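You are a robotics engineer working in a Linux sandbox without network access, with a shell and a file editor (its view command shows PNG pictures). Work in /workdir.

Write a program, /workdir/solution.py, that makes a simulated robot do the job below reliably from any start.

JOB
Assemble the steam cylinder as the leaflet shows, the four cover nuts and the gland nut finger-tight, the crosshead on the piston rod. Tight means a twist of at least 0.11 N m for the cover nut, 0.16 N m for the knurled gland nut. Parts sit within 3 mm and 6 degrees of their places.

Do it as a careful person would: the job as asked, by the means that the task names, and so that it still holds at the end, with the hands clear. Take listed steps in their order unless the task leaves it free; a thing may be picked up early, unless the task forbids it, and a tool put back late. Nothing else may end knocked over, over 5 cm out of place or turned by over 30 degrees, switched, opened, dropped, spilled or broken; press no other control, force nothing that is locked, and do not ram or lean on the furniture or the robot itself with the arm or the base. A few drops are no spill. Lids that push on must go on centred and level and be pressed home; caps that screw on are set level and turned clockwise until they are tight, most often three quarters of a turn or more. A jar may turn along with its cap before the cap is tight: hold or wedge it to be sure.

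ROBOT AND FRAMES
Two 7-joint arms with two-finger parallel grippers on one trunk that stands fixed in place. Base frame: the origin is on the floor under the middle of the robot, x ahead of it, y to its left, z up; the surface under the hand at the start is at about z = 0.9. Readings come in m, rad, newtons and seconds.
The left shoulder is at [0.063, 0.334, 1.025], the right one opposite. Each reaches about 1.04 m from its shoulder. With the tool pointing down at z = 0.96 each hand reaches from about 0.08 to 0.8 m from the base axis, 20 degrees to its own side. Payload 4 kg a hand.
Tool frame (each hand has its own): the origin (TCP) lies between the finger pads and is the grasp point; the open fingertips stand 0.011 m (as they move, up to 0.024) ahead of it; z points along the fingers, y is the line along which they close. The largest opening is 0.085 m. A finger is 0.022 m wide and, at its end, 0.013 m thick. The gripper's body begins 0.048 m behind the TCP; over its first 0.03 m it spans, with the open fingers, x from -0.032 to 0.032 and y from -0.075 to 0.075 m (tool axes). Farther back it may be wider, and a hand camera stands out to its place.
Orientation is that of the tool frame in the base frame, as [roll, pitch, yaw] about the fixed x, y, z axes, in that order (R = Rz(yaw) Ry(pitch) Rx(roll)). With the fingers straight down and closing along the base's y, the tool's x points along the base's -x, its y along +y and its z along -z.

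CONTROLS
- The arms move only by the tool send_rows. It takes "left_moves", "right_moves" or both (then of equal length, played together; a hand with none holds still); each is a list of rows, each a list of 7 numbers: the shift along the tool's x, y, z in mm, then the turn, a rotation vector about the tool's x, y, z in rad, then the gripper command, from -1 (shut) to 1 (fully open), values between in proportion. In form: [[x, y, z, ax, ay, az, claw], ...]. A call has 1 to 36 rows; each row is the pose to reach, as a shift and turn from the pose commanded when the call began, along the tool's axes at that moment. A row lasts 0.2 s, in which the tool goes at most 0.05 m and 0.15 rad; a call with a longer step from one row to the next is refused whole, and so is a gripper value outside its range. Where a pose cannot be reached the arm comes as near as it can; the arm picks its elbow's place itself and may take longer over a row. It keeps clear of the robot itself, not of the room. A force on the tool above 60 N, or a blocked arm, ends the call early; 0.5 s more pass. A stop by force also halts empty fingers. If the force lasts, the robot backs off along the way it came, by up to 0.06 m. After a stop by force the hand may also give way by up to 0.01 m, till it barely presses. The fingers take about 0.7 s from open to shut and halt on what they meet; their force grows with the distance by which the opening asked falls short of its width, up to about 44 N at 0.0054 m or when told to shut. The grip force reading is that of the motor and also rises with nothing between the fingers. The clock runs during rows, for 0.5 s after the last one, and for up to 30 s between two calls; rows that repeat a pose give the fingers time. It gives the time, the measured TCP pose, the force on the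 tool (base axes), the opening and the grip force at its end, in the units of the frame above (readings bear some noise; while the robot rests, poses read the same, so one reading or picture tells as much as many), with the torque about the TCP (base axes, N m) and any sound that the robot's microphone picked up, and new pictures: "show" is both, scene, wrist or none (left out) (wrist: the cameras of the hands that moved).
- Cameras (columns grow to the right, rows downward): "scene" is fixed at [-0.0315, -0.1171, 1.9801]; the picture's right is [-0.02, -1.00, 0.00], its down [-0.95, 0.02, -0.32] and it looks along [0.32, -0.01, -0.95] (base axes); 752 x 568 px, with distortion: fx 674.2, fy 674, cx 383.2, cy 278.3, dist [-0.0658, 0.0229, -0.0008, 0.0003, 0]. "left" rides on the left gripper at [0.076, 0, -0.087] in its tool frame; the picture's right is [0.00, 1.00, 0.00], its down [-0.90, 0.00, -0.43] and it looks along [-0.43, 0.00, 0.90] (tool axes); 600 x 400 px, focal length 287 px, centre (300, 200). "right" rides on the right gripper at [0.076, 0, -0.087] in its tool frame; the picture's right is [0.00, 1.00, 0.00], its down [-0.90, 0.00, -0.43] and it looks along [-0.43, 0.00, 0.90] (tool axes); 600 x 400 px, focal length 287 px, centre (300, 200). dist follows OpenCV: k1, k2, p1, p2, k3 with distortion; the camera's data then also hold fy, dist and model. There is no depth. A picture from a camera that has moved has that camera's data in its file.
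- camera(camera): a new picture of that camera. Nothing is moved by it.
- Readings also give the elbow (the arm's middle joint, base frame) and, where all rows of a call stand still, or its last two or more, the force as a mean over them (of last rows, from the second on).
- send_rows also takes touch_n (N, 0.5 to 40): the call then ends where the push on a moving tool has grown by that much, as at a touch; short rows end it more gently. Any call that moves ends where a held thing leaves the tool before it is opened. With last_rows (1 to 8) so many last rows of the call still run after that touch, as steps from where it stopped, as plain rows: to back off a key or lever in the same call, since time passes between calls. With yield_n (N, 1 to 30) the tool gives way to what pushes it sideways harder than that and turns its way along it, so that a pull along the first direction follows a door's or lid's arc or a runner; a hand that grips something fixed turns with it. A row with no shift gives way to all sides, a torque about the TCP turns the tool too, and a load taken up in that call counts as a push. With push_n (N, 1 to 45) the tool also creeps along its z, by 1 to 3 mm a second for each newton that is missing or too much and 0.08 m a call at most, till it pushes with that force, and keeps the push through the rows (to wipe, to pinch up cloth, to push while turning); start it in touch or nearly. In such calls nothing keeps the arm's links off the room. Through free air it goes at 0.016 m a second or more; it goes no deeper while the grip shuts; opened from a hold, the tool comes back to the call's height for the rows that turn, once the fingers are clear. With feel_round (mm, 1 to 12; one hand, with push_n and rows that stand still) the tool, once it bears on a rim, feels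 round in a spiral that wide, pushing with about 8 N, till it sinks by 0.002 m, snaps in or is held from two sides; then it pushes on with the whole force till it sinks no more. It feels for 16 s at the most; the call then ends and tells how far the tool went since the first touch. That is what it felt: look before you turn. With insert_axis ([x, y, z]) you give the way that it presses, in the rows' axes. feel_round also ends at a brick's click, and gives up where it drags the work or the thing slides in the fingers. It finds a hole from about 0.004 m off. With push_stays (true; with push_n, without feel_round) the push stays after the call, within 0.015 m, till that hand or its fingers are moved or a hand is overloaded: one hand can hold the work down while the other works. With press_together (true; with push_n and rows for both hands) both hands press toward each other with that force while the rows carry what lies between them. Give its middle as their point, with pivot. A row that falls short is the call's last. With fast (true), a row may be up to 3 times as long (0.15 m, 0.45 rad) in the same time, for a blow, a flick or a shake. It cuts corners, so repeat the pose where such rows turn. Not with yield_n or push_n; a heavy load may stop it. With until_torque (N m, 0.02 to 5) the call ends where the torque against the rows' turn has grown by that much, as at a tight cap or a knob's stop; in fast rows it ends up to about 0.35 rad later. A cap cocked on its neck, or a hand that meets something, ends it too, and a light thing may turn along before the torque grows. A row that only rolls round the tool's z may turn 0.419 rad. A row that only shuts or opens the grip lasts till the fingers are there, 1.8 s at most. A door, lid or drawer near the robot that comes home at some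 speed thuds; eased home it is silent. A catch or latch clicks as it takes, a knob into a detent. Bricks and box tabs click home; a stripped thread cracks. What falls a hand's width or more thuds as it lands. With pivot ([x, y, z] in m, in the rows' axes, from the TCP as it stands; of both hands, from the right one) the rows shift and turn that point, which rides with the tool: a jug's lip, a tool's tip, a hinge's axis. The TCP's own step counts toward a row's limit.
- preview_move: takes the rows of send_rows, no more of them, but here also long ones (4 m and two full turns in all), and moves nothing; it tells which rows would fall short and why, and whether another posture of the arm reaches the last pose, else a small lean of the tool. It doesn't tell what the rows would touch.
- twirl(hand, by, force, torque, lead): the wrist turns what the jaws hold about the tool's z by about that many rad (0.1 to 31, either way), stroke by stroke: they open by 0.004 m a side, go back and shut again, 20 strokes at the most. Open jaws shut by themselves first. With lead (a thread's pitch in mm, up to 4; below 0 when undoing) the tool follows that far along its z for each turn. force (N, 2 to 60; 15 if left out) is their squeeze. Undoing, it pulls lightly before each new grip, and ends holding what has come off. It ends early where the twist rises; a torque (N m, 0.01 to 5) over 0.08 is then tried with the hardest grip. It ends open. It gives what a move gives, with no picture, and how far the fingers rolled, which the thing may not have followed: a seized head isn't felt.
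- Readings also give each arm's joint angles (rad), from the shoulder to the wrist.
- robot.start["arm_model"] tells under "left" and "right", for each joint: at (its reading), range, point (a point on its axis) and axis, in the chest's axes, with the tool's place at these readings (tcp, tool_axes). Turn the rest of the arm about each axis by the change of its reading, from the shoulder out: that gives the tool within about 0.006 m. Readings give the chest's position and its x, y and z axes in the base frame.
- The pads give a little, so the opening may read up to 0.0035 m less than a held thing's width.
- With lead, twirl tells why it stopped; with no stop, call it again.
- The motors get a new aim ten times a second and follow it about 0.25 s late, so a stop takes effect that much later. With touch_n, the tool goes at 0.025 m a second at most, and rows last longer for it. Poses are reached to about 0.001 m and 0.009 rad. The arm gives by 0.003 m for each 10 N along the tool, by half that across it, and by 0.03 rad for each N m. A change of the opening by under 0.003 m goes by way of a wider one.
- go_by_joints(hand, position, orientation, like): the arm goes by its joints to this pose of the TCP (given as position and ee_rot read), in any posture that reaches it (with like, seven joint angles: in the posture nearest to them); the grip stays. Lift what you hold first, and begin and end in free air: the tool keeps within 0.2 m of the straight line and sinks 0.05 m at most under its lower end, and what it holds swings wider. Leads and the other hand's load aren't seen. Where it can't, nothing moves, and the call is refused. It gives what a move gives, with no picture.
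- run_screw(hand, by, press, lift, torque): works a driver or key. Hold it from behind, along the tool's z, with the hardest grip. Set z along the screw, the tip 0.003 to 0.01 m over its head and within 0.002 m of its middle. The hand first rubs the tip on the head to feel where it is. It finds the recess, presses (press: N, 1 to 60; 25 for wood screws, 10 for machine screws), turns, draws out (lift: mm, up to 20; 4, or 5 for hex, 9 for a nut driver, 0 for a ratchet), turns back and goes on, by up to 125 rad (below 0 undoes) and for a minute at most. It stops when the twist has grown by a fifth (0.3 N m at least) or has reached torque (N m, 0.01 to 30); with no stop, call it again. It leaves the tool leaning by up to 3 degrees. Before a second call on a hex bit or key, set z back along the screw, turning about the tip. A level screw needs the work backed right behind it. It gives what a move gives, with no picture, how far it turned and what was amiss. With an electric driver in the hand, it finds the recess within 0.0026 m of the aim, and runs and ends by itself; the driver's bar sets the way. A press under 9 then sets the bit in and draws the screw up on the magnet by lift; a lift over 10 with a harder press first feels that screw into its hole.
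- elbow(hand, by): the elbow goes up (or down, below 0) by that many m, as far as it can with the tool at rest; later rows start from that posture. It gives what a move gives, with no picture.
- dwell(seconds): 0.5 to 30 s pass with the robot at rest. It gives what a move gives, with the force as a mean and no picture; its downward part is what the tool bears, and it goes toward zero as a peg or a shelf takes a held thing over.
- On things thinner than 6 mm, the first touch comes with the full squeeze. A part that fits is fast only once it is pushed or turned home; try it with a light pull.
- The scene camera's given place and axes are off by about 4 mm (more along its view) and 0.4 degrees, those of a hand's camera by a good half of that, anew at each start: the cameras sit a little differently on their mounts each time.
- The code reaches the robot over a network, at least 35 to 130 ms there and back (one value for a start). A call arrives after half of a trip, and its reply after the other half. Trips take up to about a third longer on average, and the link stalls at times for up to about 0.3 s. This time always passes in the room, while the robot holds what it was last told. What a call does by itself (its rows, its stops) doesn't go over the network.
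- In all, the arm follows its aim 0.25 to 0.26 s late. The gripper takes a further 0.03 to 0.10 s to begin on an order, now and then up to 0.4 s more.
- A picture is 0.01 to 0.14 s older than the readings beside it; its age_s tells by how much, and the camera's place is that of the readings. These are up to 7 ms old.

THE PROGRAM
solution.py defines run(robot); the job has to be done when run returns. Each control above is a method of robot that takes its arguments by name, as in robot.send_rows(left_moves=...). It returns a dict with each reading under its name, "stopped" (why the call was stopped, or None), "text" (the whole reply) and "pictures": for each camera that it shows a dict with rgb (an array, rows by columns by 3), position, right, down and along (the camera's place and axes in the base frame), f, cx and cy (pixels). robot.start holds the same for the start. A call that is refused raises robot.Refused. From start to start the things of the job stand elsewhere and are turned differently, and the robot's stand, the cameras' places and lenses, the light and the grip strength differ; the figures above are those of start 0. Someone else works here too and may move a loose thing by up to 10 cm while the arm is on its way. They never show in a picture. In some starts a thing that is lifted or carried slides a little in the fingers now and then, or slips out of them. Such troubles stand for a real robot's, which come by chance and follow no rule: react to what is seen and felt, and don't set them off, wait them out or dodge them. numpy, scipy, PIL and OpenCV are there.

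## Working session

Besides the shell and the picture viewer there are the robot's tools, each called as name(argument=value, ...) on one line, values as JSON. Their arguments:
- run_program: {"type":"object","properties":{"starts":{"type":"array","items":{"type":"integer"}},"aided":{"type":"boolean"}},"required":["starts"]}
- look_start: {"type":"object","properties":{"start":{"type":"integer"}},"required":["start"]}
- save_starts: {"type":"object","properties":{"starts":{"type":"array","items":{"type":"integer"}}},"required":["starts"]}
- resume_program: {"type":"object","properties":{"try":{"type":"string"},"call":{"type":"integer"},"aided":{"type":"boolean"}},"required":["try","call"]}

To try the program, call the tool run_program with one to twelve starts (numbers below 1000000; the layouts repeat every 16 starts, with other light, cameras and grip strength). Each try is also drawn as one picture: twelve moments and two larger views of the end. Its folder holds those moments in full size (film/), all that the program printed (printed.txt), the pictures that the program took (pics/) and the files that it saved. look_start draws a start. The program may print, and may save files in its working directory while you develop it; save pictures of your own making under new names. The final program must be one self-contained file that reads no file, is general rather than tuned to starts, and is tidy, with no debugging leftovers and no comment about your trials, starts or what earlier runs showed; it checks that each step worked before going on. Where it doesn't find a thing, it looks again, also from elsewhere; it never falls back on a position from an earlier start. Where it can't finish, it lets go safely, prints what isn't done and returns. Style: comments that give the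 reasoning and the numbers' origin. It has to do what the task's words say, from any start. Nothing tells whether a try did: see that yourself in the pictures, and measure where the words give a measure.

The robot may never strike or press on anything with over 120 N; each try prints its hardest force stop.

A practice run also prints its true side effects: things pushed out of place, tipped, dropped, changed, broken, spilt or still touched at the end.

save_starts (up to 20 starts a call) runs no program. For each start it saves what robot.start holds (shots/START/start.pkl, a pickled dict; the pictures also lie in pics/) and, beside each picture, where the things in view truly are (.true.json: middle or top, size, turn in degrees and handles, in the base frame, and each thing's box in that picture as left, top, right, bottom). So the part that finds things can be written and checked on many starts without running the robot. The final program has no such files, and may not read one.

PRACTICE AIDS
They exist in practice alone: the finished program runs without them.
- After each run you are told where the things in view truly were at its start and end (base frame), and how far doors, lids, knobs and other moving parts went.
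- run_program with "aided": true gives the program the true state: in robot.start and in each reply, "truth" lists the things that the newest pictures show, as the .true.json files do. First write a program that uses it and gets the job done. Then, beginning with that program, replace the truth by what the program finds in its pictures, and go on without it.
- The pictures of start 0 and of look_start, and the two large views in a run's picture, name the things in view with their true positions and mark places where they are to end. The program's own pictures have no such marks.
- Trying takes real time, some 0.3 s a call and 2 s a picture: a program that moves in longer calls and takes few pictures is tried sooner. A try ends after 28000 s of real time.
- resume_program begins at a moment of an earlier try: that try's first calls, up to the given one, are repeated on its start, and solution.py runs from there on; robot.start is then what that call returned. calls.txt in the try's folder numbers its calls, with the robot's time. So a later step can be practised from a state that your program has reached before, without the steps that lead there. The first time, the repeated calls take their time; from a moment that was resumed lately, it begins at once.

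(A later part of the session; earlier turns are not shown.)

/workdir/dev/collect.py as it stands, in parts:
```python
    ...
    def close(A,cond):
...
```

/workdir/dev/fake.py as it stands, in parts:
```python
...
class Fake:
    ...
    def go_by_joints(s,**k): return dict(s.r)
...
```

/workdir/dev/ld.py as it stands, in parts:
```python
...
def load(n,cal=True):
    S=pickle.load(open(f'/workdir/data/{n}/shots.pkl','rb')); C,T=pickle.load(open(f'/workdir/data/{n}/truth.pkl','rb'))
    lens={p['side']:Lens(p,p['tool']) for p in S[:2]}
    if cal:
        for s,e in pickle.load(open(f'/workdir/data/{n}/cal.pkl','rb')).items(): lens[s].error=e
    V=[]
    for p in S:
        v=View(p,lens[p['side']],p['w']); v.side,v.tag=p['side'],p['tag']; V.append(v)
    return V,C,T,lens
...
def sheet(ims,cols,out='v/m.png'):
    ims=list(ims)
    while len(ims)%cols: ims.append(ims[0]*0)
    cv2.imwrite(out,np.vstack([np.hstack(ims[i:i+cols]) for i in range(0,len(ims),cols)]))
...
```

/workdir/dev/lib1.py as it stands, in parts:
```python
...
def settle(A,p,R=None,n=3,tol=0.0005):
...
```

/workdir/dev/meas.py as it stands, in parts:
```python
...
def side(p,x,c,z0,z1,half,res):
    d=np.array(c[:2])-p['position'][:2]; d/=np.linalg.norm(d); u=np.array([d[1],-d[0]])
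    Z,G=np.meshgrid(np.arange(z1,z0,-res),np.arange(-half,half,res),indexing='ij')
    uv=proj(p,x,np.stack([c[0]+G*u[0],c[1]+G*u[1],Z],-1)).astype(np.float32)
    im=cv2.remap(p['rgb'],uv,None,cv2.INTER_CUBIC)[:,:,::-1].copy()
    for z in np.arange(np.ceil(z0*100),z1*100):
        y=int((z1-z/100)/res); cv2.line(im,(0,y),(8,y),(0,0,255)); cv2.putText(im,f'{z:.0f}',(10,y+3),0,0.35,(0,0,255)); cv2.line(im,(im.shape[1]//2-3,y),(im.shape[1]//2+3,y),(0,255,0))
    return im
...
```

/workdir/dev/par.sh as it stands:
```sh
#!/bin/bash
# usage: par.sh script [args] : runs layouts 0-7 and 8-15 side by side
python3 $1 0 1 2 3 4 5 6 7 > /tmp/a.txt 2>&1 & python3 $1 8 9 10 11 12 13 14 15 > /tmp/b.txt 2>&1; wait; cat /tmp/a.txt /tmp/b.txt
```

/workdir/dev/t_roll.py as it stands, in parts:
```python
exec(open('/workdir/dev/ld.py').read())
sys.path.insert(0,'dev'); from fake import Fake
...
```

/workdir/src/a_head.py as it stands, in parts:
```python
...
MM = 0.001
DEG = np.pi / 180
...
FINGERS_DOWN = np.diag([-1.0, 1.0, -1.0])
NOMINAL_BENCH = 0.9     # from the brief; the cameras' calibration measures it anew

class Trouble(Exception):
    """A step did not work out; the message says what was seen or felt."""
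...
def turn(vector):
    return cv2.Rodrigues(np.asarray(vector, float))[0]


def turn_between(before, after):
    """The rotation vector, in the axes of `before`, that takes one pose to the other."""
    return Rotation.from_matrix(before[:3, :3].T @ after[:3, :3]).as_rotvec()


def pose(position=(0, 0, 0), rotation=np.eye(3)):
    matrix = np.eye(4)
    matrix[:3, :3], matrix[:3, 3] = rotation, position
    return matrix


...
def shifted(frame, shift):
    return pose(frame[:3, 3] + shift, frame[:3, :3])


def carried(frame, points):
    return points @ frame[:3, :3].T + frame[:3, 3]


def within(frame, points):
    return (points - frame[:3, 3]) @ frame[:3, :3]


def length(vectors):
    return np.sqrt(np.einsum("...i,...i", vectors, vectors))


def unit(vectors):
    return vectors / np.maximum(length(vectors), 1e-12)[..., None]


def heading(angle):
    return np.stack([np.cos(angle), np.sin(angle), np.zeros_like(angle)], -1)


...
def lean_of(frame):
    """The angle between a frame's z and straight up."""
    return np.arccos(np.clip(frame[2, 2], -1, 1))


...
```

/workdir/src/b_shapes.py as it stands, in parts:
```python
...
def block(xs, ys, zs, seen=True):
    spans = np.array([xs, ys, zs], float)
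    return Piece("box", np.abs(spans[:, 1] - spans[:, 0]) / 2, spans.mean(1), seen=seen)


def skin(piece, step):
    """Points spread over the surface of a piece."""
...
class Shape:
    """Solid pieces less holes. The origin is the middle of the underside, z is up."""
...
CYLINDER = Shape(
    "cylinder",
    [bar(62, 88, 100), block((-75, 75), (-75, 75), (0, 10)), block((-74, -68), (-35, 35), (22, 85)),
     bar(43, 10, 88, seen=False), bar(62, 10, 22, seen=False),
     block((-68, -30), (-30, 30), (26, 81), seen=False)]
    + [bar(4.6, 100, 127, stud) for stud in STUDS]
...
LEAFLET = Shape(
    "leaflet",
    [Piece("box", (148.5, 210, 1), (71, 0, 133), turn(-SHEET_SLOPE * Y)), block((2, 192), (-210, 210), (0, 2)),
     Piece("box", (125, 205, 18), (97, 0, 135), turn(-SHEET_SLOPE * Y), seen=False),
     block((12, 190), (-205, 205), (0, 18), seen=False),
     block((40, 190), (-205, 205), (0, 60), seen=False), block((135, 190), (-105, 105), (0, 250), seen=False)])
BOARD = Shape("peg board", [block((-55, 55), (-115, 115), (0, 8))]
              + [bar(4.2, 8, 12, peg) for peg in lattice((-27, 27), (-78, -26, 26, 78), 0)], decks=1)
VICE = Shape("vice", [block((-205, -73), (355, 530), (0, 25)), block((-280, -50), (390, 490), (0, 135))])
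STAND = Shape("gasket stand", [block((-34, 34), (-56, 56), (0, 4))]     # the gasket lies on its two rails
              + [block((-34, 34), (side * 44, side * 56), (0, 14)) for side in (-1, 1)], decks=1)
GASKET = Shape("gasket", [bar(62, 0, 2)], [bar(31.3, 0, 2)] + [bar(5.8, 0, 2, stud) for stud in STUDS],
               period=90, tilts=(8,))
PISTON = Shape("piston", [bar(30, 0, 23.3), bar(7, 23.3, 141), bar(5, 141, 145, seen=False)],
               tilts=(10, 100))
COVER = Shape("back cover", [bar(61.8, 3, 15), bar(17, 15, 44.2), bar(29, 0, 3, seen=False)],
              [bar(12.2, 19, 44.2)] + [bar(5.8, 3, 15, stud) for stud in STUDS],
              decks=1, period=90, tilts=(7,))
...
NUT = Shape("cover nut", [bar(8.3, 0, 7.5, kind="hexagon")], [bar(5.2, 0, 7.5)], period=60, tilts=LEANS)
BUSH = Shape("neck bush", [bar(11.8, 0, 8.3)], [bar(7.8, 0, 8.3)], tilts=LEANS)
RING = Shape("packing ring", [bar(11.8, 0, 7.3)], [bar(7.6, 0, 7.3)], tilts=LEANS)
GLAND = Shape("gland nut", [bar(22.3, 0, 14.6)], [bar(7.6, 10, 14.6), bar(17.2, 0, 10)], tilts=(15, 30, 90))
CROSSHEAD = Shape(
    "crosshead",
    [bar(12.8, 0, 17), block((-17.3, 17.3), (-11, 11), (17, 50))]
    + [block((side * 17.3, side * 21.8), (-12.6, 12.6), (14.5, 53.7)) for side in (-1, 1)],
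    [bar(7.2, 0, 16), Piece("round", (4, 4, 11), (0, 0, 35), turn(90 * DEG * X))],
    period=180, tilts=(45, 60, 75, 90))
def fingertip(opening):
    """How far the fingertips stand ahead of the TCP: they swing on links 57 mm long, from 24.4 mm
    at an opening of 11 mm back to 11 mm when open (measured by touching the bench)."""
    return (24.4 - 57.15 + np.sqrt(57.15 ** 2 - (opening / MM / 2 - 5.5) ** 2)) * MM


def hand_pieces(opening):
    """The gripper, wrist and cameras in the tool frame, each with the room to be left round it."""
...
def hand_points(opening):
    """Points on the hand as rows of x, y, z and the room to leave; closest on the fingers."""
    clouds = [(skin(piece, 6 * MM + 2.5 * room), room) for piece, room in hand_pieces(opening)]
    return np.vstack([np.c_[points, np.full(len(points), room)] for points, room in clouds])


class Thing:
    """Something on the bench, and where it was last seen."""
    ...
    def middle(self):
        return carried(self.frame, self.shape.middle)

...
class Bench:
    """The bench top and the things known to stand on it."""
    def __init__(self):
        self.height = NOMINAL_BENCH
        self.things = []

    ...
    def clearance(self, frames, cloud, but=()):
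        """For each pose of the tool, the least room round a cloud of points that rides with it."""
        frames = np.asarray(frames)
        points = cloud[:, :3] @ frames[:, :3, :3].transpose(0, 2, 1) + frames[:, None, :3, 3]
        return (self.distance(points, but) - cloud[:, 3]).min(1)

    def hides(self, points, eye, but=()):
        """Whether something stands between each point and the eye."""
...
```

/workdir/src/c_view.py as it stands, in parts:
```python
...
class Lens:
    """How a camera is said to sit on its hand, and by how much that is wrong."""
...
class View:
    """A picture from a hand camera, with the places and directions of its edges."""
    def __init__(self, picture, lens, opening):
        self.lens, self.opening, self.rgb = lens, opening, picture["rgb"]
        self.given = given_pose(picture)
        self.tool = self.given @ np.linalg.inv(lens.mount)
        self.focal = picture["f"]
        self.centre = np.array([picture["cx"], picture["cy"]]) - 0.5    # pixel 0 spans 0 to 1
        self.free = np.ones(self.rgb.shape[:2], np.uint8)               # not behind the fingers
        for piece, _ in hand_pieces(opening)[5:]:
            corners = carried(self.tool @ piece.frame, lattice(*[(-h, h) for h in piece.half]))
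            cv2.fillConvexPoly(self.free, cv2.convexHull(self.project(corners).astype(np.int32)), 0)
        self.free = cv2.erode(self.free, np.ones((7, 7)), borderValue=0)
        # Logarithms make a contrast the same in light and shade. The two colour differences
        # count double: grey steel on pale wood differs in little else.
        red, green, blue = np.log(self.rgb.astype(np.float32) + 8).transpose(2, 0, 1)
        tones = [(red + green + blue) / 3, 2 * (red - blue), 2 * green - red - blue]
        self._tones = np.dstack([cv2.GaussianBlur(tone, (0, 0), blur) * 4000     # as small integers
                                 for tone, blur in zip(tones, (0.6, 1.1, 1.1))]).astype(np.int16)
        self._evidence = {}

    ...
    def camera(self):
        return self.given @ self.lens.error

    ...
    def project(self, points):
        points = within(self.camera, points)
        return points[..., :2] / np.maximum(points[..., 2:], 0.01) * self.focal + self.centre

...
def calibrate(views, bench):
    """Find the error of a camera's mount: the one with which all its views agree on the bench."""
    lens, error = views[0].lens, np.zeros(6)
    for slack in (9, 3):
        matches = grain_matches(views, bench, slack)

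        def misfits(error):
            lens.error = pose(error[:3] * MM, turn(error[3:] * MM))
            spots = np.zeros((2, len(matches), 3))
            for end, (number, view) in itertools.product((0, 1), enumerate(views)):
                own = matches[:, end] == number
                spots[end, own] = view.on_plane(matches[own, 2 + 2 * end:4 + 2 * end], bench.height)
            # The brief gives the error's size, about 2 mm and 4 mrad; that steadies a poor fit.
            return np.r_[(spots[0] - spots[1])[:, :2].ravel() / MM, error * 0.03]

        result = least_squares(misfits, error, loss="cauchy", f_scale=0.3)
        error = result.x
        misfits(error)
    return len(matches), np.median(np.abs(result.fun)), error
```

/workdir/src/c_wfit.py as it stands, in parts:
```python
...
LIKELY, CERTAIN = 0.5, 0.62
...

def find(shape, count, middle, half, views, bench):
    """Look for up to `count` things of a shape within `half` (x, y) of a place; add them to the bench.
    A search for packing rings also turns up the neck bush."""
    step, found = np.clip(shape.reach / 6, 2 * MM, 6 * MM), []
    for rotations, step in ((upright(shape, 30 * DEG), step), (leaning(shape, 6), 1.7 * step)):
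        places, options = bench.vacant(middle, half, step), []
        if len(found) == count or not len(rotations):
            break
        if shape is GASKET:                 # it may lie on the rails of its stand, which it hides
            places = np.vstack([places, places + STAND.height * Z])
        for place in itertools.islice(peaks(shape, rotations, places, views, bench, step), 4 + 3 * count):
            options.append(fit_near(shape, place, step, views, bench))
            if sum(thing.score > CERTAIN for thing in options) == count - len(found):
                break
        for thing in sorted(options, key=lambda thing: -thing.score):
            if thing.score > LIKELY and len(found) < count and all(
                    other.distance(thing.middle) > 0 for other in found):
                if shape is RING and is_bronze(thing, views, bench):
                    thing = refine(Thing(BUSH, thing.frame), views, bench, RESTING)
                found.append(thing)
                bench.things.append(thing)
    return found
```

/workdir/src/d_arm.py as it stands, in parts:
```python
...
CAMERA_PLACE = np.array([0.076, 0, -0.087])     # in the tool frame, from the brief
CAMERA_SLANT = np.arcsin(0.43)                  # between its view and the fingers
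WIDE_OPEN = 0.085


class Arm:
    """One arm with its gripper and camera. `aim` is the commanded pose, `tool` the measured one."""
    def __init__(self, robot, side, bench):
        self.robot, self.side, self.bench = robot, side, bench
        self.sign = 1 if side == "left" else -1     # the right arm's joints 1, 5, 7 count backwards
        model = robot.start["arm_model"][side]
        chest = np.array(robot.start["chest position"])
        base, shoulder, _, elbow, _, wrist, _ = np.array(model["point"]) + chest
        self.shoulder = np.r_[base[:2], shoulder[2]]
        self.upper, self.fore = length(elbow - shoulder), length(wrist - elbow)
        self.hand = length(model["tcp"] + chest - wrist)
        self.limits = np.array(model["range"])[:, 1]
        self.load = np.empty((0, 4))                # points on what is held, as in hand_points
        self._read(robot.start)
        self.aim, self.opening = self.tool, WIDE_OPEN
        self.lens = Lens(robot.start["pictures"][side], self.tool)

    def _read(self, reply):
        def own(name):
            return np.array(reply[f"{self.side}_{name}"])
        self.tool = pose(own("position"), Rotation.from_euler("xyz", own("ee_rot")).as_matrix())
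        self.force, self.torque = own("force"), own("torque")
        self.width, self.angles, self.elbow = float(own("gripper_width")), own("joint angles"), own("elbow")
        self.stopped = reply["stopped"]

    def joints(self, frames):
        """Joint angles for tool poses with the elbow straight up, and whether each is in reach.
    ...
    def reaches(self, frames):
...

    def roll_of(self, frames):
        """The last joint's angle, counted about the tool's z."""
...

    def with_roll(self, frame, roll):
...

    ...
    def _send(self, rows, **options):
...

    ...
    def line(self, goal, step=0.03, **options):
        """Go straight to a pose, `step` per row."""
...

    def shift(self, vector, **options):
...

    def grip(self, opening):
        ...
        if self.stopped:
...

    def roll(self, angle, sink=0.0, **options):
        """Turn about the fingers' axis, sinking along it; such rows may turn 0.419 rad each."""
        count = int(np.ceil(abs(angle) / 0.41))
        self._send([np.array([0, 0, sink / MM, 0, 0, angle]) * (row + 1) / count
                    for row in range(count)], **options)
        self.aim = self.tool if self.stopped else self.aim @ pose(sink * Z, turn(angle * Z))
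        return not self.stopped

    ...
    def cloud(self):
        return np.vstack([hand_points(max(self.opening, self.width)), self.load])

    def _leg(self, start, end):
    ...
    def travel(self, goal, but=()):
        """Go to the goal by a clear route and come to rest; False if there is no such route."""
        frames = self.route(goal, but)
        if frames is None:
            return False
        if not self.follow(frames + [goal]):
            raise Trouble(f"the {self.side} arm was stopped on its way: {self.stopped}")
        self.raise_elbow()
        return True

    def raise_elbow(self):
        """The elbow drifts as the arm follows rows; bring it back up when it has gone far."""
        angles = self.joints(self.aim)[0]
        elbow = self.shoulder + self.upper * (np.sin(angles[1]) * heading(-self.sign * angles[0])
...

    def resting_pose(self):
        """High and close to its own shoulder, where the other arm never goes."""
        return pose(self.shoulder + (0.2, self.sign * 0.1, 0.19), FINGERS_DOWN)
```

```bash
cd /workdir; python3 - <<'E'
import re
def sub(path,a,b,n=1):
    s=open(path).read(); assert s.count(a)>=1,(path,a); open(path,'w').write(s.replace(a,b) if n==0 else s.replace(a,b,n))
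# head
sub('src/a_head.py','NOMINAL_BENCH = 0.9     # from the brief; the cameras\' calibration measures it anew','BENCH_HEIGHT = 0.9      # from the brief; the cameras are calibrated against it')
sub('src/a_head.py','''def carried(frame, points):''','''def backed(frame, distance):
    """The tool's pose, drawn back along its fingers."""
    return frame @ pose(-distance * Z)


def carried(frame, points):''')
sub('src/b_shapes.py','self.height = NOMINAL_BENCH','self.height = BENCH_HEIGHT')
sub('src/b_shapes.py','''STAND = Shape("gasket stand", [block((-34, 34), (-56, 56), (0, 4))]     # the gasket lies on its two rails
              + [block((-34, 34), (side * 44, side * 56), (0, 14)) for side in (-1, 1)], decks=1)''',
'''# The gasket lies on two rails, 68 mm long, and may be up to 14 mm off their middle.
STAND = Shape("gasket stand", [block((-48, 48), (-56, 56), (0, 4))]
              + [block((-48, 48), (side * 44, side * 56), (0, 14)) for side in (-1, 1)], decks=1)''')
# view
sub('src/c_view.py','''        self.lens, self.opening, self.rgb = lens, opening, picture["rgb"]
''','''        self.lens, self.opening = lens, opening
''')
sub('src/c_view.py','np.ones(self.rgb.shape[:2], np.uint8)               #','np.ones(picture["rgb"].shape[:2], np.uint8)         #')
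sub('src/c_view.py','np.log(self.rgb.astype','np.log(picture["rgb"].astype')
sub('src/c_view.py','''    """Find the error of a camera's mount: the one with which all its views agree on the bench."""''',
'''    """Find the error of a camera's mount: the one with which all its views agree on the bench.
    Tells whether they then agree to 0.5 mm."""''')
sub('src/c_view.py','''    return len(matches), np.median(np.abs(result.fun)), error
''','''    return len(matches) > 40 and np.median(np.abs(result.fun)) < 0.5


''')
sub('src/c_wfit.py','def find(shape, count, middle, half, views, bench):','def find(shape, count, middle, half, views, bench, least=LIKELY):')
sub('src/c_wfit.py','if thing.score > LIKELY and len(found)','if thing.score > least and len(found)')
sub('src/c_wfit.py','''    return found
''','''    return found


''') if not open('src/c_wfit.py').read().endswith('\n\n\n') else None
sub('dev/ld.py',"v.side,v.tag=p['side'],p['tag']","v.side,v.tag,v.rgb=p['side'],p['tag'],p['rgb']")
# arm
sub('src/d_arm.py','''        self.load = np.empty((0, 4))                # points on what is held, as in hand_points
''','''        self.held = None                            # the part in the fingers, placed in the tool frame
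''')
sub('src/d_arm.py','''    def roll(self, angle, sink=0.0, **options):
        """Turn about the fingers' axis, sinking along it; such rows may turn 0.419 rad each."""
        count = int(np.ceil(abs(angle) / 0.41))
''','''    def settle(self, goal, point=np.zeros(3)):
        """Go to a pose and nudge till a point that rides with the tool is right, seen from above:
        friction in the joints leaves the hand up to 1 mm off."""
        offset = np.zeros(3)
        for _ in range(5):
            self.line(shifted(goal, offset), step=0.01)
            error = (carried(goal, point) - carried(self.tool, point)) * (1, 1, 0)
            if length(error) < 0.5 * MM:
                break
            offset = 0.5 * offset + 0.8 * error

    def touch(self, way, force):
        """Shift by `way` at 10 mm/s, at most till the push has grown by `force`; True at a touch."""
        return not self.shift(way, step=2 * MM, touch_n=force)

    def feel_round(self, force):
        """Push down and spiral out to 4 mm, till the held part finds its way on."""
        self._send([np.zeros(6)] * 2, push_n=force, feel_round=4)
        self.aim = self.tool

    def roll(self, angle, sink=0.0, step=0.41, **options):
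        """Turn about the fingers' axis, sinking along it; such rows may turn 0.419 rad each."""
        count = int(np.ceil(abs(angle) / step))
''')
sub('src/d_arm.py','''        return np.vstack([hand_points(max(self.opening, self.width)), self.load])
''','''        """Points on the hand and on what it holds, as in hand_points."""
        hand = hand_points(max(self.opening, self.width))
        if self.held is None:
            return hand
        load = carried(self.held.frame, self.held.shape.skin)
        return np.vstack([hand, np.c_[load, np.full(len(load), 2 * MM)]])
''')
sub('src/d_arm.py','''        self.raise_elbow()
        return True
''','''        self.raise_elbow()
        if length((self.tool - goal)[:3, 3]) > 2.5 * MM or length(turn_between(self.tool, goal)) > 0.02:
            self.aim = self.tool                    # the commanded pose was not quite the one believed
            self.line(goal)
        return True
''')
s=open('src/d_arm.py').read(); i=s.index('    def resting_pose')
s=s[:i]+'''    def unfold(self):
        """From wherever the hand starts, with the bench still unknown, to a high pose near the body."""
        inward = unit((self.shoulder - self.aim[:3, 3]) * (1, 1, 0))
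        self.shift(0.03 * inward + max(0, HIGH - 0.02 - self.aim[2, 3]) * Z)
        self.line(self.with_roll(pose((0.27, self.sign * 0.25, HIGH), FINGERS_DOWN),
                                 np.clip(self.sign * self.angles[6], -2.5, 2.5)))
        self.raise_elbow()

    def park(self):
        """Go up beside the own shoulder, where the other arm never comes."""
        place = np.r_[self.shoulder[:2] + (0.15, self.sign * 0.22), HIGH]
        if length(self.aim[:3, 3] - place) > 0.01 and not self.travel(
                self.with_roll(pose(place, FINGERS_DOWN), np.clip(self.roll_of(self.aim), -2.5, 2.5))):
            raise Trouble(f"the {self.side} arm has no clear way back")


'''
s=s.replace('WIDE_OPEN = 0.085\n','WIDE_OPEN = 0.085\nHIGH = BENCH_HEIGHT + 0.32      # fingertips above the tallest thing, the 265 mm leaflet\n')
open('src/d_arm.py','w').write(s)
E
tail -5 src/c_wfit.py | cat -A | tail -4; tail -3 src/b_shapes.py | cat -A
cat > src/e_grasp.py <<'E'
# ------------------------------------------------------------------------------------- grasps

HOVER = 0.07            # the hand looks at a part from this far back before it takes it
STEEPEST = 52 * DEG     # the most that the fingers are leaned
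CROSSING = 0.17         # how far a hand goes past the robot's middle; farther, the arm meets the chest


class Pinch:
    """Two faces `width` apart by which a part can be held. Their middle is `height` above its
    underside and `radius` off its axis, toward one of the `bearings` along which the fingers close.
    The fingertips reach `bite` past it. Given in mm and degrees."""

    def __init__(self, height, width, bite, bearings, radius=0, steady=True):
        self.height, self.width, self.bite, self.radius = np.array([height, width, bite, radius]) * MM
        self.bearings = np.array(bearings) * DEG
        self.steady = steady                    # good enough to fit the part with
        self.opening = self.width + 11 * MM     # on the way in


AROUND = range(0, 180, 15)
PINCHES = {
    # The gasket is wider than the hand opens: it is taken across its band, between two holes.
    GASKET: [Pinch(1, 32.7, 6, [quarter + off for quarter in range(0, 360, 90) for off in (0, -15, 15)], 45.65)],
    PISTON: [Pinch(112, 14, 18, AROUND)],       # by the rod
    COVER: [Pinch(32, 34, 9, AROUND)],          # by the stuffing box
    NUT: [Pinch(4, 17, 2.7, (0, 60, 120)), Pinch(4, 19.6, 2.7, (30, 90, 150), steady=False)],
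    BUSH: [Pinch(4, 24, 2.7, AROUND)],
    RING: [Pinch(4, 24, 2.7, AROUND)],
    GLAND: [Pinch(7.5, 45, 3, AROUND)],
    CROSSHEAD: [Pinch(38, 22, 10, [90]), Pinch(38, 44, 10, [0])],
}


class Grasp:
    """A tool pose at which an arm takes a part. A `square` one leaves the part level and well
    inside the left hand, ready to be fitted; any other only serves to move it somewhere better."""

    def __init__(self, arm, pinch, tool, square, cost):
        self.arm, self.pinch, self.tool, self.square, self.cost = arm, pinch, tool, square, cost


def is_upright(part):
    return lean_of(part.frame) < 3 * DEG


def workable(arm, tools):
    """Whether the arm can be at each pose and also hover behind it."""
    tools = np.asarray(tools)
    return (arm.reaches(tools) & arm.reaches(backed(tools, HOVER))
            & (arm.sign * tools[..., 1, 3] > -CROSSING) & (tools[..., 2, 2] < -np.cos(STEEPEST)))


def grasps(arm, part):
    """All the ways in which the arm could take the part if nothing were near it. Each departure
    from the plain grasp has its cost: the hand pitched about the line along which it closes,
    the part off the middle of the pads, or less deep between them."""
    pitches = [0] if part.shape in (GASKET, COVER) else np.arange(-135, 136, 7.5) * DEG
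    for pinch in PINCHES[part.shape]:
        for bearing, flip, pitch in itertools.product(pinch.bearings, (-1, 1), pitches):
            contact = part.frame @ pose(
                pinch.radius * heading(bearing) + pinch.height * Z,
                turn((bearing + flip * np.pi / 2) * Z) @ FINGERS_DOWN @ turn(pitch * Y))
            plain = backed(contact, fingertip(pinch.width) - pinch.bite)
            if contact[2, 2] > 0 or not workable(arm, plain):
                continue
            steep = np.pi - lean_of(contact)
            cost = ((abs(pitch) + steep / 2) / (15 * DEG) + 3 * (not pinch.steady)
                    + 0.15 * abs(arm.roll_of(plain) - arm.roll_of(arm.aim)))
            shallows = (0, 5.5) if part.shape is GASKET else (0, 1.3, 2.6, 4)
            for slide, shallow in itertools.product((0, -3, 3, -6, 6), shallows):
                square = (arm.side == "left" and is_upright(part) and abs(pitch) < DEG and pinch.steady
                          and abs(slide) < 5 and (shallow < 2 or part.shape is GASKET))
                yield Grasp(arm, pinch, plain @ pose((slide * MM, 0, -shallow * MM)), square,
                            cost + abs(slide) / 3 + shallow + 6 * (not square))


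def side_room(tool, cloud, bench, but):
    """How far, 4, 2 or 1 mm, the hand may be off sideways on its way in to a pose; else 0."""
    if bench.clearance([tool], cloud, but)[0] < 0.7 * MM:
        return 0
    for room in (4 * MM, 2 * MM, MM):
        way = [shifted(backed(tool, back), room * side)
               for back in (0, 0.008, 0.02, 0.04, HOVER) for side in (X, -X, Y, -Y)]
        if all(bench.clearance(way[first:first + 4], cloud, but).min() > 0.3 * MM for first in range(0, 20, 4)):
            return room
    return 0


def best_grasp(arms, part, bench, only_square=False):
    """The cheapest grasp with room for the hand, open and shut, and with the part in view; or None."""
    clouds = {pinch: np.vstack([hand_points(pinch.opening), hand_points(pinch.width)])
              for pinch in PINCHES[part.shape]}
    best = None
    for grasp in sorted((grasp for arm in arms for grasp in grasps(arm, part)
                         if grasp.square or not only_square), key=lambda grasp: grasp.cost):
        if best and grasp.cost >= best.cost:
            break
        room = side_room(grasp.tool, clouds[grasp.pinch], bench, [part])
        if room and workable(grasp.arm, grasp.tool):
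            eye = carried(backed(grasp.tool, HOVER), CAMERA_PLACE)
            hidden = bench.hides(carried(part.frame, part.shape.skin[::11]), eye, [part]).mean()
            grasp.cost += 8 * MM / room - 2 + 8 * hidden
            if best is None or grasp.cost < best.cost:
                best = grasp
    return best


E
cat > dev/t_grasp.py <<'E'
exec(open('/workdir/dev/ld.py').read())
sys.path.insert(0,'dev'); from fake import Fake
ALL={s.name:s for s in(CYLINDER,LEAFLET,BOARD,VICE,STAND,GASKET,PISTON,COVER,NUT,BUSH,RING,GLAND,CROSSHEAD)}
for n in map(int,sys.argv[1:]):
    r=Fake(n); b=Bench(); L,R=Arm(r,'left',b),Arm(r,'right',b)
    b.things=[Thing(ALL[nm],f) for nm,f in pickle.load(open(f'data/{n}/things.pkl','rb'))]; C=b.things[0].frame
    g=[t for t in b.things if t.shape is GASKET][0]; b.things.append(Thing(STAND,pose(g.frame[:3,3]-STAND.height*Z)))
    out=f'{n:2}'
    for sh in(GASKET,PISTON,COVER,NUT,BUSH,RING,GLAND,CROSSHEAD):
        for p in [t for t in b.things if t.shape is sh]:
            t=time.time(); g=best_grasp([L,R],p,b); dt=time.time()-t
            rel=((p.frame-C)[:2,3]*1000).round().astype(int).tolist()
            if g is None: out+=f' | NONE {sh.name} {rel} {dt:.0f}s'
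            else:
                H=np.linalg.inv(g.tool)@p.frame; pitch=180-lean_of(H)/DEG
                c=within(g.tool,carried(p.frame,g.pinch.height*Z))
                if g.square and g.cost<1.5: out+=' .'
                elif g.arm is R and g.cost<7.5: out+=' r'
                else: out+=f' | {g.arm.side[0]}{"S" if g.square else ""} {sh.name.split()[-1]}{rel} T{lean_of(p.frame)/DEG:.0f} c{g.cost:.1f} pitch{pitch:.0f} lean{180-lean_of(g.tool)/DEG:.0f} x{c[0]*1000:.0f} bite{(fingertip(g.pinch.width)-c[2])*1000:.1f} w{g.pinch.width*1000:.0f} {dt:.0f}s|'
            if sh in(GASKET,COVER,PISTON): p.frame=shifted(C,{GASKET:.1,COVER:.098,PISTON:.022}[sh]*Z)
            else: b.things.remove(p)
    print(out,flush=True)
E
bash dev/par.sh dev/t_grasp.py
```

```text
                bench.things.append(thing)$
    return found$
$
$
                    sight = points[close, None] + ways[close, None] * np.maximum(steps, 0.012)[..., None]$
                    hidden[close] = thing.distance(sight).min(1) < 0$
        return hidden$
 0 . | lS piston[114, -90] T0 c3.7 pitch0 lean0 x-3 bite18.0 w14 1s| . r . . r . . | l ring[17, -77] T45 c14.4 pitch30 lean15 x-3 bite0.1 w24 14s| r r
 1 . . . | l nut[-114, 5] T0 c10.4 pitch15 lean15 x0 bite0.1 w17 1s| | lS nut[-29, -239] T0 c3.2 pitch0 lean0 x3 bite2.7 w17 1s| . . | NONE neck bush [16, -103] 35s . . r r
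 2 . . . . | r nut[-152, -505] T0 c8.1 pitch7 lean7 x0 bite1.4 w17 1s| . | NONE cover nut [13, -78] 13s r . . r | r crosshead[-41, -182] T57 c9.7 pitch52 lean5 x-0 bite10.0 w22 0s|
 3 . . . | r nut[-5, -110] T0 c12.3 pitch22 lean23 x-0 bite-1.3 w17 10s| | NONE cover nut [92, -107] 15s | r nut[-32, -305] T0 c10.0 pitch0 lean0 x3 bite2.7 w20 2s| . . | lS ring[-120, 33] T0 c3.0 pitch0 lean0 x-3 bite2.7 w24 1s| . r r
 4 . . . | NONE cover nut [-32, -280] 15s . . . . r | NONE packing ring [22, -109] 34s r r
 5 . . . r | r nut[-67, 67] T0 c9.0 pitch15 lean15 x-0 bite1.4 w17 2s| r | r nut[-32, -235] T0 c15.1 pitch7 lean8 x6 bite1.4 w20 10s| . r . r r
 6 . . . r | NONE cover nut [-3, -73] 19s | lS nut[-112, -294] T0 c3.4 pitch0 lean0 x3 bite2.7 w17 1s| . . r . r r
 7 . . . | r nut[-25, -108] T0 c10.1 pitch15 lean15 x-0 bite0.1 w17 3s| . . . | NONE neck bush [25, -73] 26s . . r .
 8 . . . r . | lS nut[-119, -30] T0 c3.0 pitch0 lean0 x-3 bite2.7 w17 1s| . | l bush[32, 107] T0 c8.7 pitch7 lean7 x-0 bite1.4 w24 2s| r r r r
 9 . . . | r nut[-34, -308] T0 c13.0 pitch0 lean0 x6 bite2.7 w20 6s| | NONE cover nut [19, -113] 17s | r nut[-37, -233] T26 c10.0 pitch15 lean11 x0 bite0.1 w17 2s| | l nut[-9, 72] T0 c16.5 pitch23 lean23 x-6 bite-1.3 w17 7s| | l bush[-111, -24] T0 c15.0 pitch22 lean23 x-6 bite0.1 w24 15s| . . r .
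10 . . . | NONE cover nut [5, -111] 24s r | l nut[98, -1] T0 c13.6 pitch15 lean15 x-0 bite0.1 w20 7s| | l nut[-68, -124] T46 c17.2 pitch38 lean13 x6 bite-1.3 w17 14s| . . r r .
11 . . . . | NONE cover nut [78, -119] 19s | l nut[89, -63] T0 c16.5 pitch30 lean30 x3 bite-1.3 w17 16s| | r nut[-128, -357] T46 c16.5 pitch45 lean7 x-0 bite-1.3 w20 7s| | NONE neck bush [32, -71] 30s . | lS ring[-109, 54] T0 c7.8 pitch0 lean0 x-3 bite2.7 w24 1s| r r
12 . . . r . . | NONE cover nut [62, -38] 12s r | l ring[-64, -95] T0 c8.3 pitch8 lean8 x-0 bite1.4 w24 2s| . r r
13 . . . r | NONE cover nut [35, 67] 14s r | NONE cover nut [62, -79] 9s . . . r r
14 . . . . . | l nut[-97, -20] T0 c13.2 pitch15 lean15 x-0 bite0.1 w20 6s| . . | l ring[-57, -91] T0 c10.4 pitch15 lean15 x0 bite0.1 w24 8s| . r | l crosshead[142, -92] T0 c7.4 pitch8 lean8 x-0 bite10.0 w22 1s|
15 . . . . . r . | NONE neck bush [28, -103] 30s | l ring[-110, 22] T0 c8.1 pitch8 lean8 x-0 bite1.4 w24 2s| | r ring[152, -96] T0 c8.2 pitch8 lean8 x-0 bite1.4 w24 3s| r | r crosshead[-80, -366] T90 c11.8 pitch82 lean7 x0 bite10.0 w44 0s|
```

```bash
cd /workdir; cat > /tmp/h.py <<'E'
import pickle
def run(robot):
    bench=Bench(); L,R=Arm(robot,'left',bench),Arm(robot,'right',bench); S=[]
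    for A in (R,L): A.unfold()
    P=np.array([0.30,0.10,1.19])
    # right camera looks horizontally at the left hand
    best=None
    for tilt in (50,60,70,80):
      for d in (0.30,0.34,0.38):
        for az in (60,70,80,90):
          for sp in (0,np.pi):
            Rr=turn(az*DEG*Z)@turn(-tilt*DEG*Y)@FINGERS_DOWN@turn(sp*Z)
            sight=turn((8*DEG-CAMERA_SLANT)*Y)@Z*d
            F=pose(P+0.07*Z-Rr@(CAMERA_PLACE+sight),Rr)
            c=abs((Rr@sight)[2])/d+abs(d-.3)
            if R.reaches(F) and F[2,3]>1.15 and F[0,3]<0.34 and (best is None or c<best[0]): best=(c,F,tilt,d,az,sp)
    print(best)
    L.travel(pose(P,turn(0.6*Z)@FINGERS_DOWN))
    F=best[1]
    R._read(robot.go_by_joints(hand='right',position=F[:3,3].tolist(),like=R.joints(F)[0].tolist(),orientation=Rotation.from_matrix(F[:3,:3]).as_euler('xyz').tolist())); R.aim=F
    for w in (0.028,0.056):
        L.grip(w)
        for yaw in np.array([0,90,180,270] if w<.03 else [270,180,90])*DEG+best[4]*DEG-np.pi/2+0.0:
            L.travel(pose(P,turn(yaw*Z)@FINGERS_DOWN))
            S.append((robot.camera(camera='right')['pictures']['right'],L.tool,L.width,R.tool))
    pickle.dump(S,open('hand.pkl','wb'))
E
cat src/a_head.py src/b_shapes.py src/c_view.py src/c_wfit.py src/d_arm.py /tmp/h.py > solution.py; python3 dev/fake.py 0 2>&1 | tail -12
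sed -i 's/if sh in(GASKET,COVER,PISTON): p.frame/if sh is COVER: b.things.remove(p)\n            elif sh in(GASKET,COVER,PISTON): p.frame/' dev/t_grasp.py; bash dev/par.sh dev/t_grasp.py | grep -o -e '^ *[0-9]*' -e 'NONE[^|]*' | tr '\n' ' '
```

```text
-- 0
(np.float64(0.04418502378636685), array([[-0.17101007, -0.8660254 ,  0.46984631,  0.20401989],
       [-0.29619813,  0.5       ,  0.81379768, -0.06624243],
       [-0.93969262,  0.        , -0.34202014,  1.31491639],
       [ 0.        ,  0.        ,  0.        ,  1.        ]]), 70, 0.3, 60, 0)
 0  1  2 NONE cover nut [13, -78] 9s r . . r   3  4 NONE cover nut [-32, -280] 15s . . . . r   5  6 NONE cover nut [-3, -73] 21s   7 NONE neck bush [25, -73] 28s . . r .  8  9 10 11 NONE cover nut [78, -119] 14s  NONE neck bush [32, -71] 27s .  12 NONE cover nut [62, -38] 14s r  13 NONE cover nut [35, 67] 18s r  NONE cover nut [62, -79] 8s . . . r r 14 15 
```

run_program(starts=[15], aided=true)

```text
start 15: the program ran to its end; ended at 32 s after 21 calls; force stops 0; side effects: none; picture: runs/017_start15/film.png
truly, at the start (base frame, m): piston with rod middle [0.381, 0.333, 0.972], turned 175.0 degrees; copper gasket middle [0.361, 0.21, 0.915], turned -90.0 degrees; back cover middle [0.529, 0.262, 0.922], turned -135.0 degrees; neck bush middle [0.484, -0.073, 0.904], turned -145.0 degrees; packing ring middle [0.346, 0.052, 0.904], turned -38.0 degrees; packing ring middle [0.608, -0.067, 0.904], turned -101.0 degrees; crosshead middle [0.379, -0.364, 0.913], turned 11.0 degrees; cover nut middle [0.621, 0.065, 0.904], turned 134.0 degrees; cover nut middle [0.393, -0.415, 0.904], turned -37.0 degrees; cover nut middle [0.299, -0.032, 0.904], turned -176.0 degrees; cover nut middle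 [0.339, -0.03, 0.904], turned -55.0 degrees; knurled gland nut middle [0.315, -0.46, 0.908], turned 149.0 degrees; cylinder leaflet middle [0.552, -0.33, 1.033], turned -90.0 degrees; vice jaw middle [0.261, 0.47, 0.97], slid to 0.0 (shut 0.0, open 0.08); left fitting bench drawer middle [0.468, 0.281, 0.777], slid to 0.0 (shut 0.0, open 0.445)
truly, at the end (base frame, m): piston with rod middle [0.381, 0.333, 0.972], turned 175.0 degrees; copper gasket middle [0.361, 0.21, 0.915], turned -90.0 degrees; back cover middle [0.529, 0.262, 0.922], turned -135.0 degrees; neck bush middle [0.484, -0.073, 0.904], turned -145.0 degrees; packing ring middle [0.346, 0.052, 0.904], turned -38.0 degrees; packing ring middle [0.608, -0.067, 0.904], turned -101.0 degrees; crosshead middle [0.379, -0.364, 0.913], turned 11.0 degrees; cover nut middle [0.621, 0.065, 0.904], turned 134.0 degrees; cover nut middle [0.393, -0.415, 0.904], turned -37.0 degrees; cover nut middle [0.299, -0.032, 0.904], turned -176.0 degrees; cover nut middle [0.339, -0.03, 0.904], turned -55.0 degrees; knurled gland nut middle [0.315, -0.46, 0.908], turned 149.0 degrees; vice jaw middle [0.261, 0.47, 0.97], slid to 0.0 (shut 0.0, open 0.08)
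truly, parts that move: vice jaw slides from 0 (shut) to 80 (open) mm: 0 at the start, 0 to 0 on the way, 0 at the end; left fitting bench drawer slides from 0 (shut) to 445 (open) mm: 0 at the start, 0 to 0 on the way, 0 at the end
(np.float64(0.04418502378636685), array([[-0.17101007, -0.8660254 ,  0.46984631,  0.20401989],
       [-0.29619813,  0.5       ,  0.81379768, -0.06624243],
       [-0.93969262,  0.        , -0.34202014,  1.31491639],
       [ 0.        ,  0.        ,  0.        ,  1.        ]]), 70, 0.3, 60, 0)
```

```bash
cd /workdir; cat > dev/t_hand.py <<'E'
exec(open('/workdir/dev/ld.py').read())
S=pickle.load(open('runs/017_start15/hand.pkl','rb')); ims=[]
for p,tool,w,rt in [S[i] for i in map(int,sys.argv[1:])]:
    v=View(p,Lens(p,rt),.085); sc=2.6; im=cv2.resize(p['rgb'][:,:,::-1],None,fx=sc,fy=sc,interpolation=cv2.INTER_CUBIC)
    for piece,_ in hand_pieces(w):
        for pts,_ in piece.edges:
            u=(v.project(carried(tool,pts))+.5)*sc-.5
            cv2.polylines(im,[(u*16).astype(np.int32)],False,(0,255,0),1,cv2.LINE_AA,4)
    ims.append(im[:900,380:1180])
sheet(ims,2)
E
python3 dev/t_hand.py 0 1 2 3
```

```text
(no output)
```

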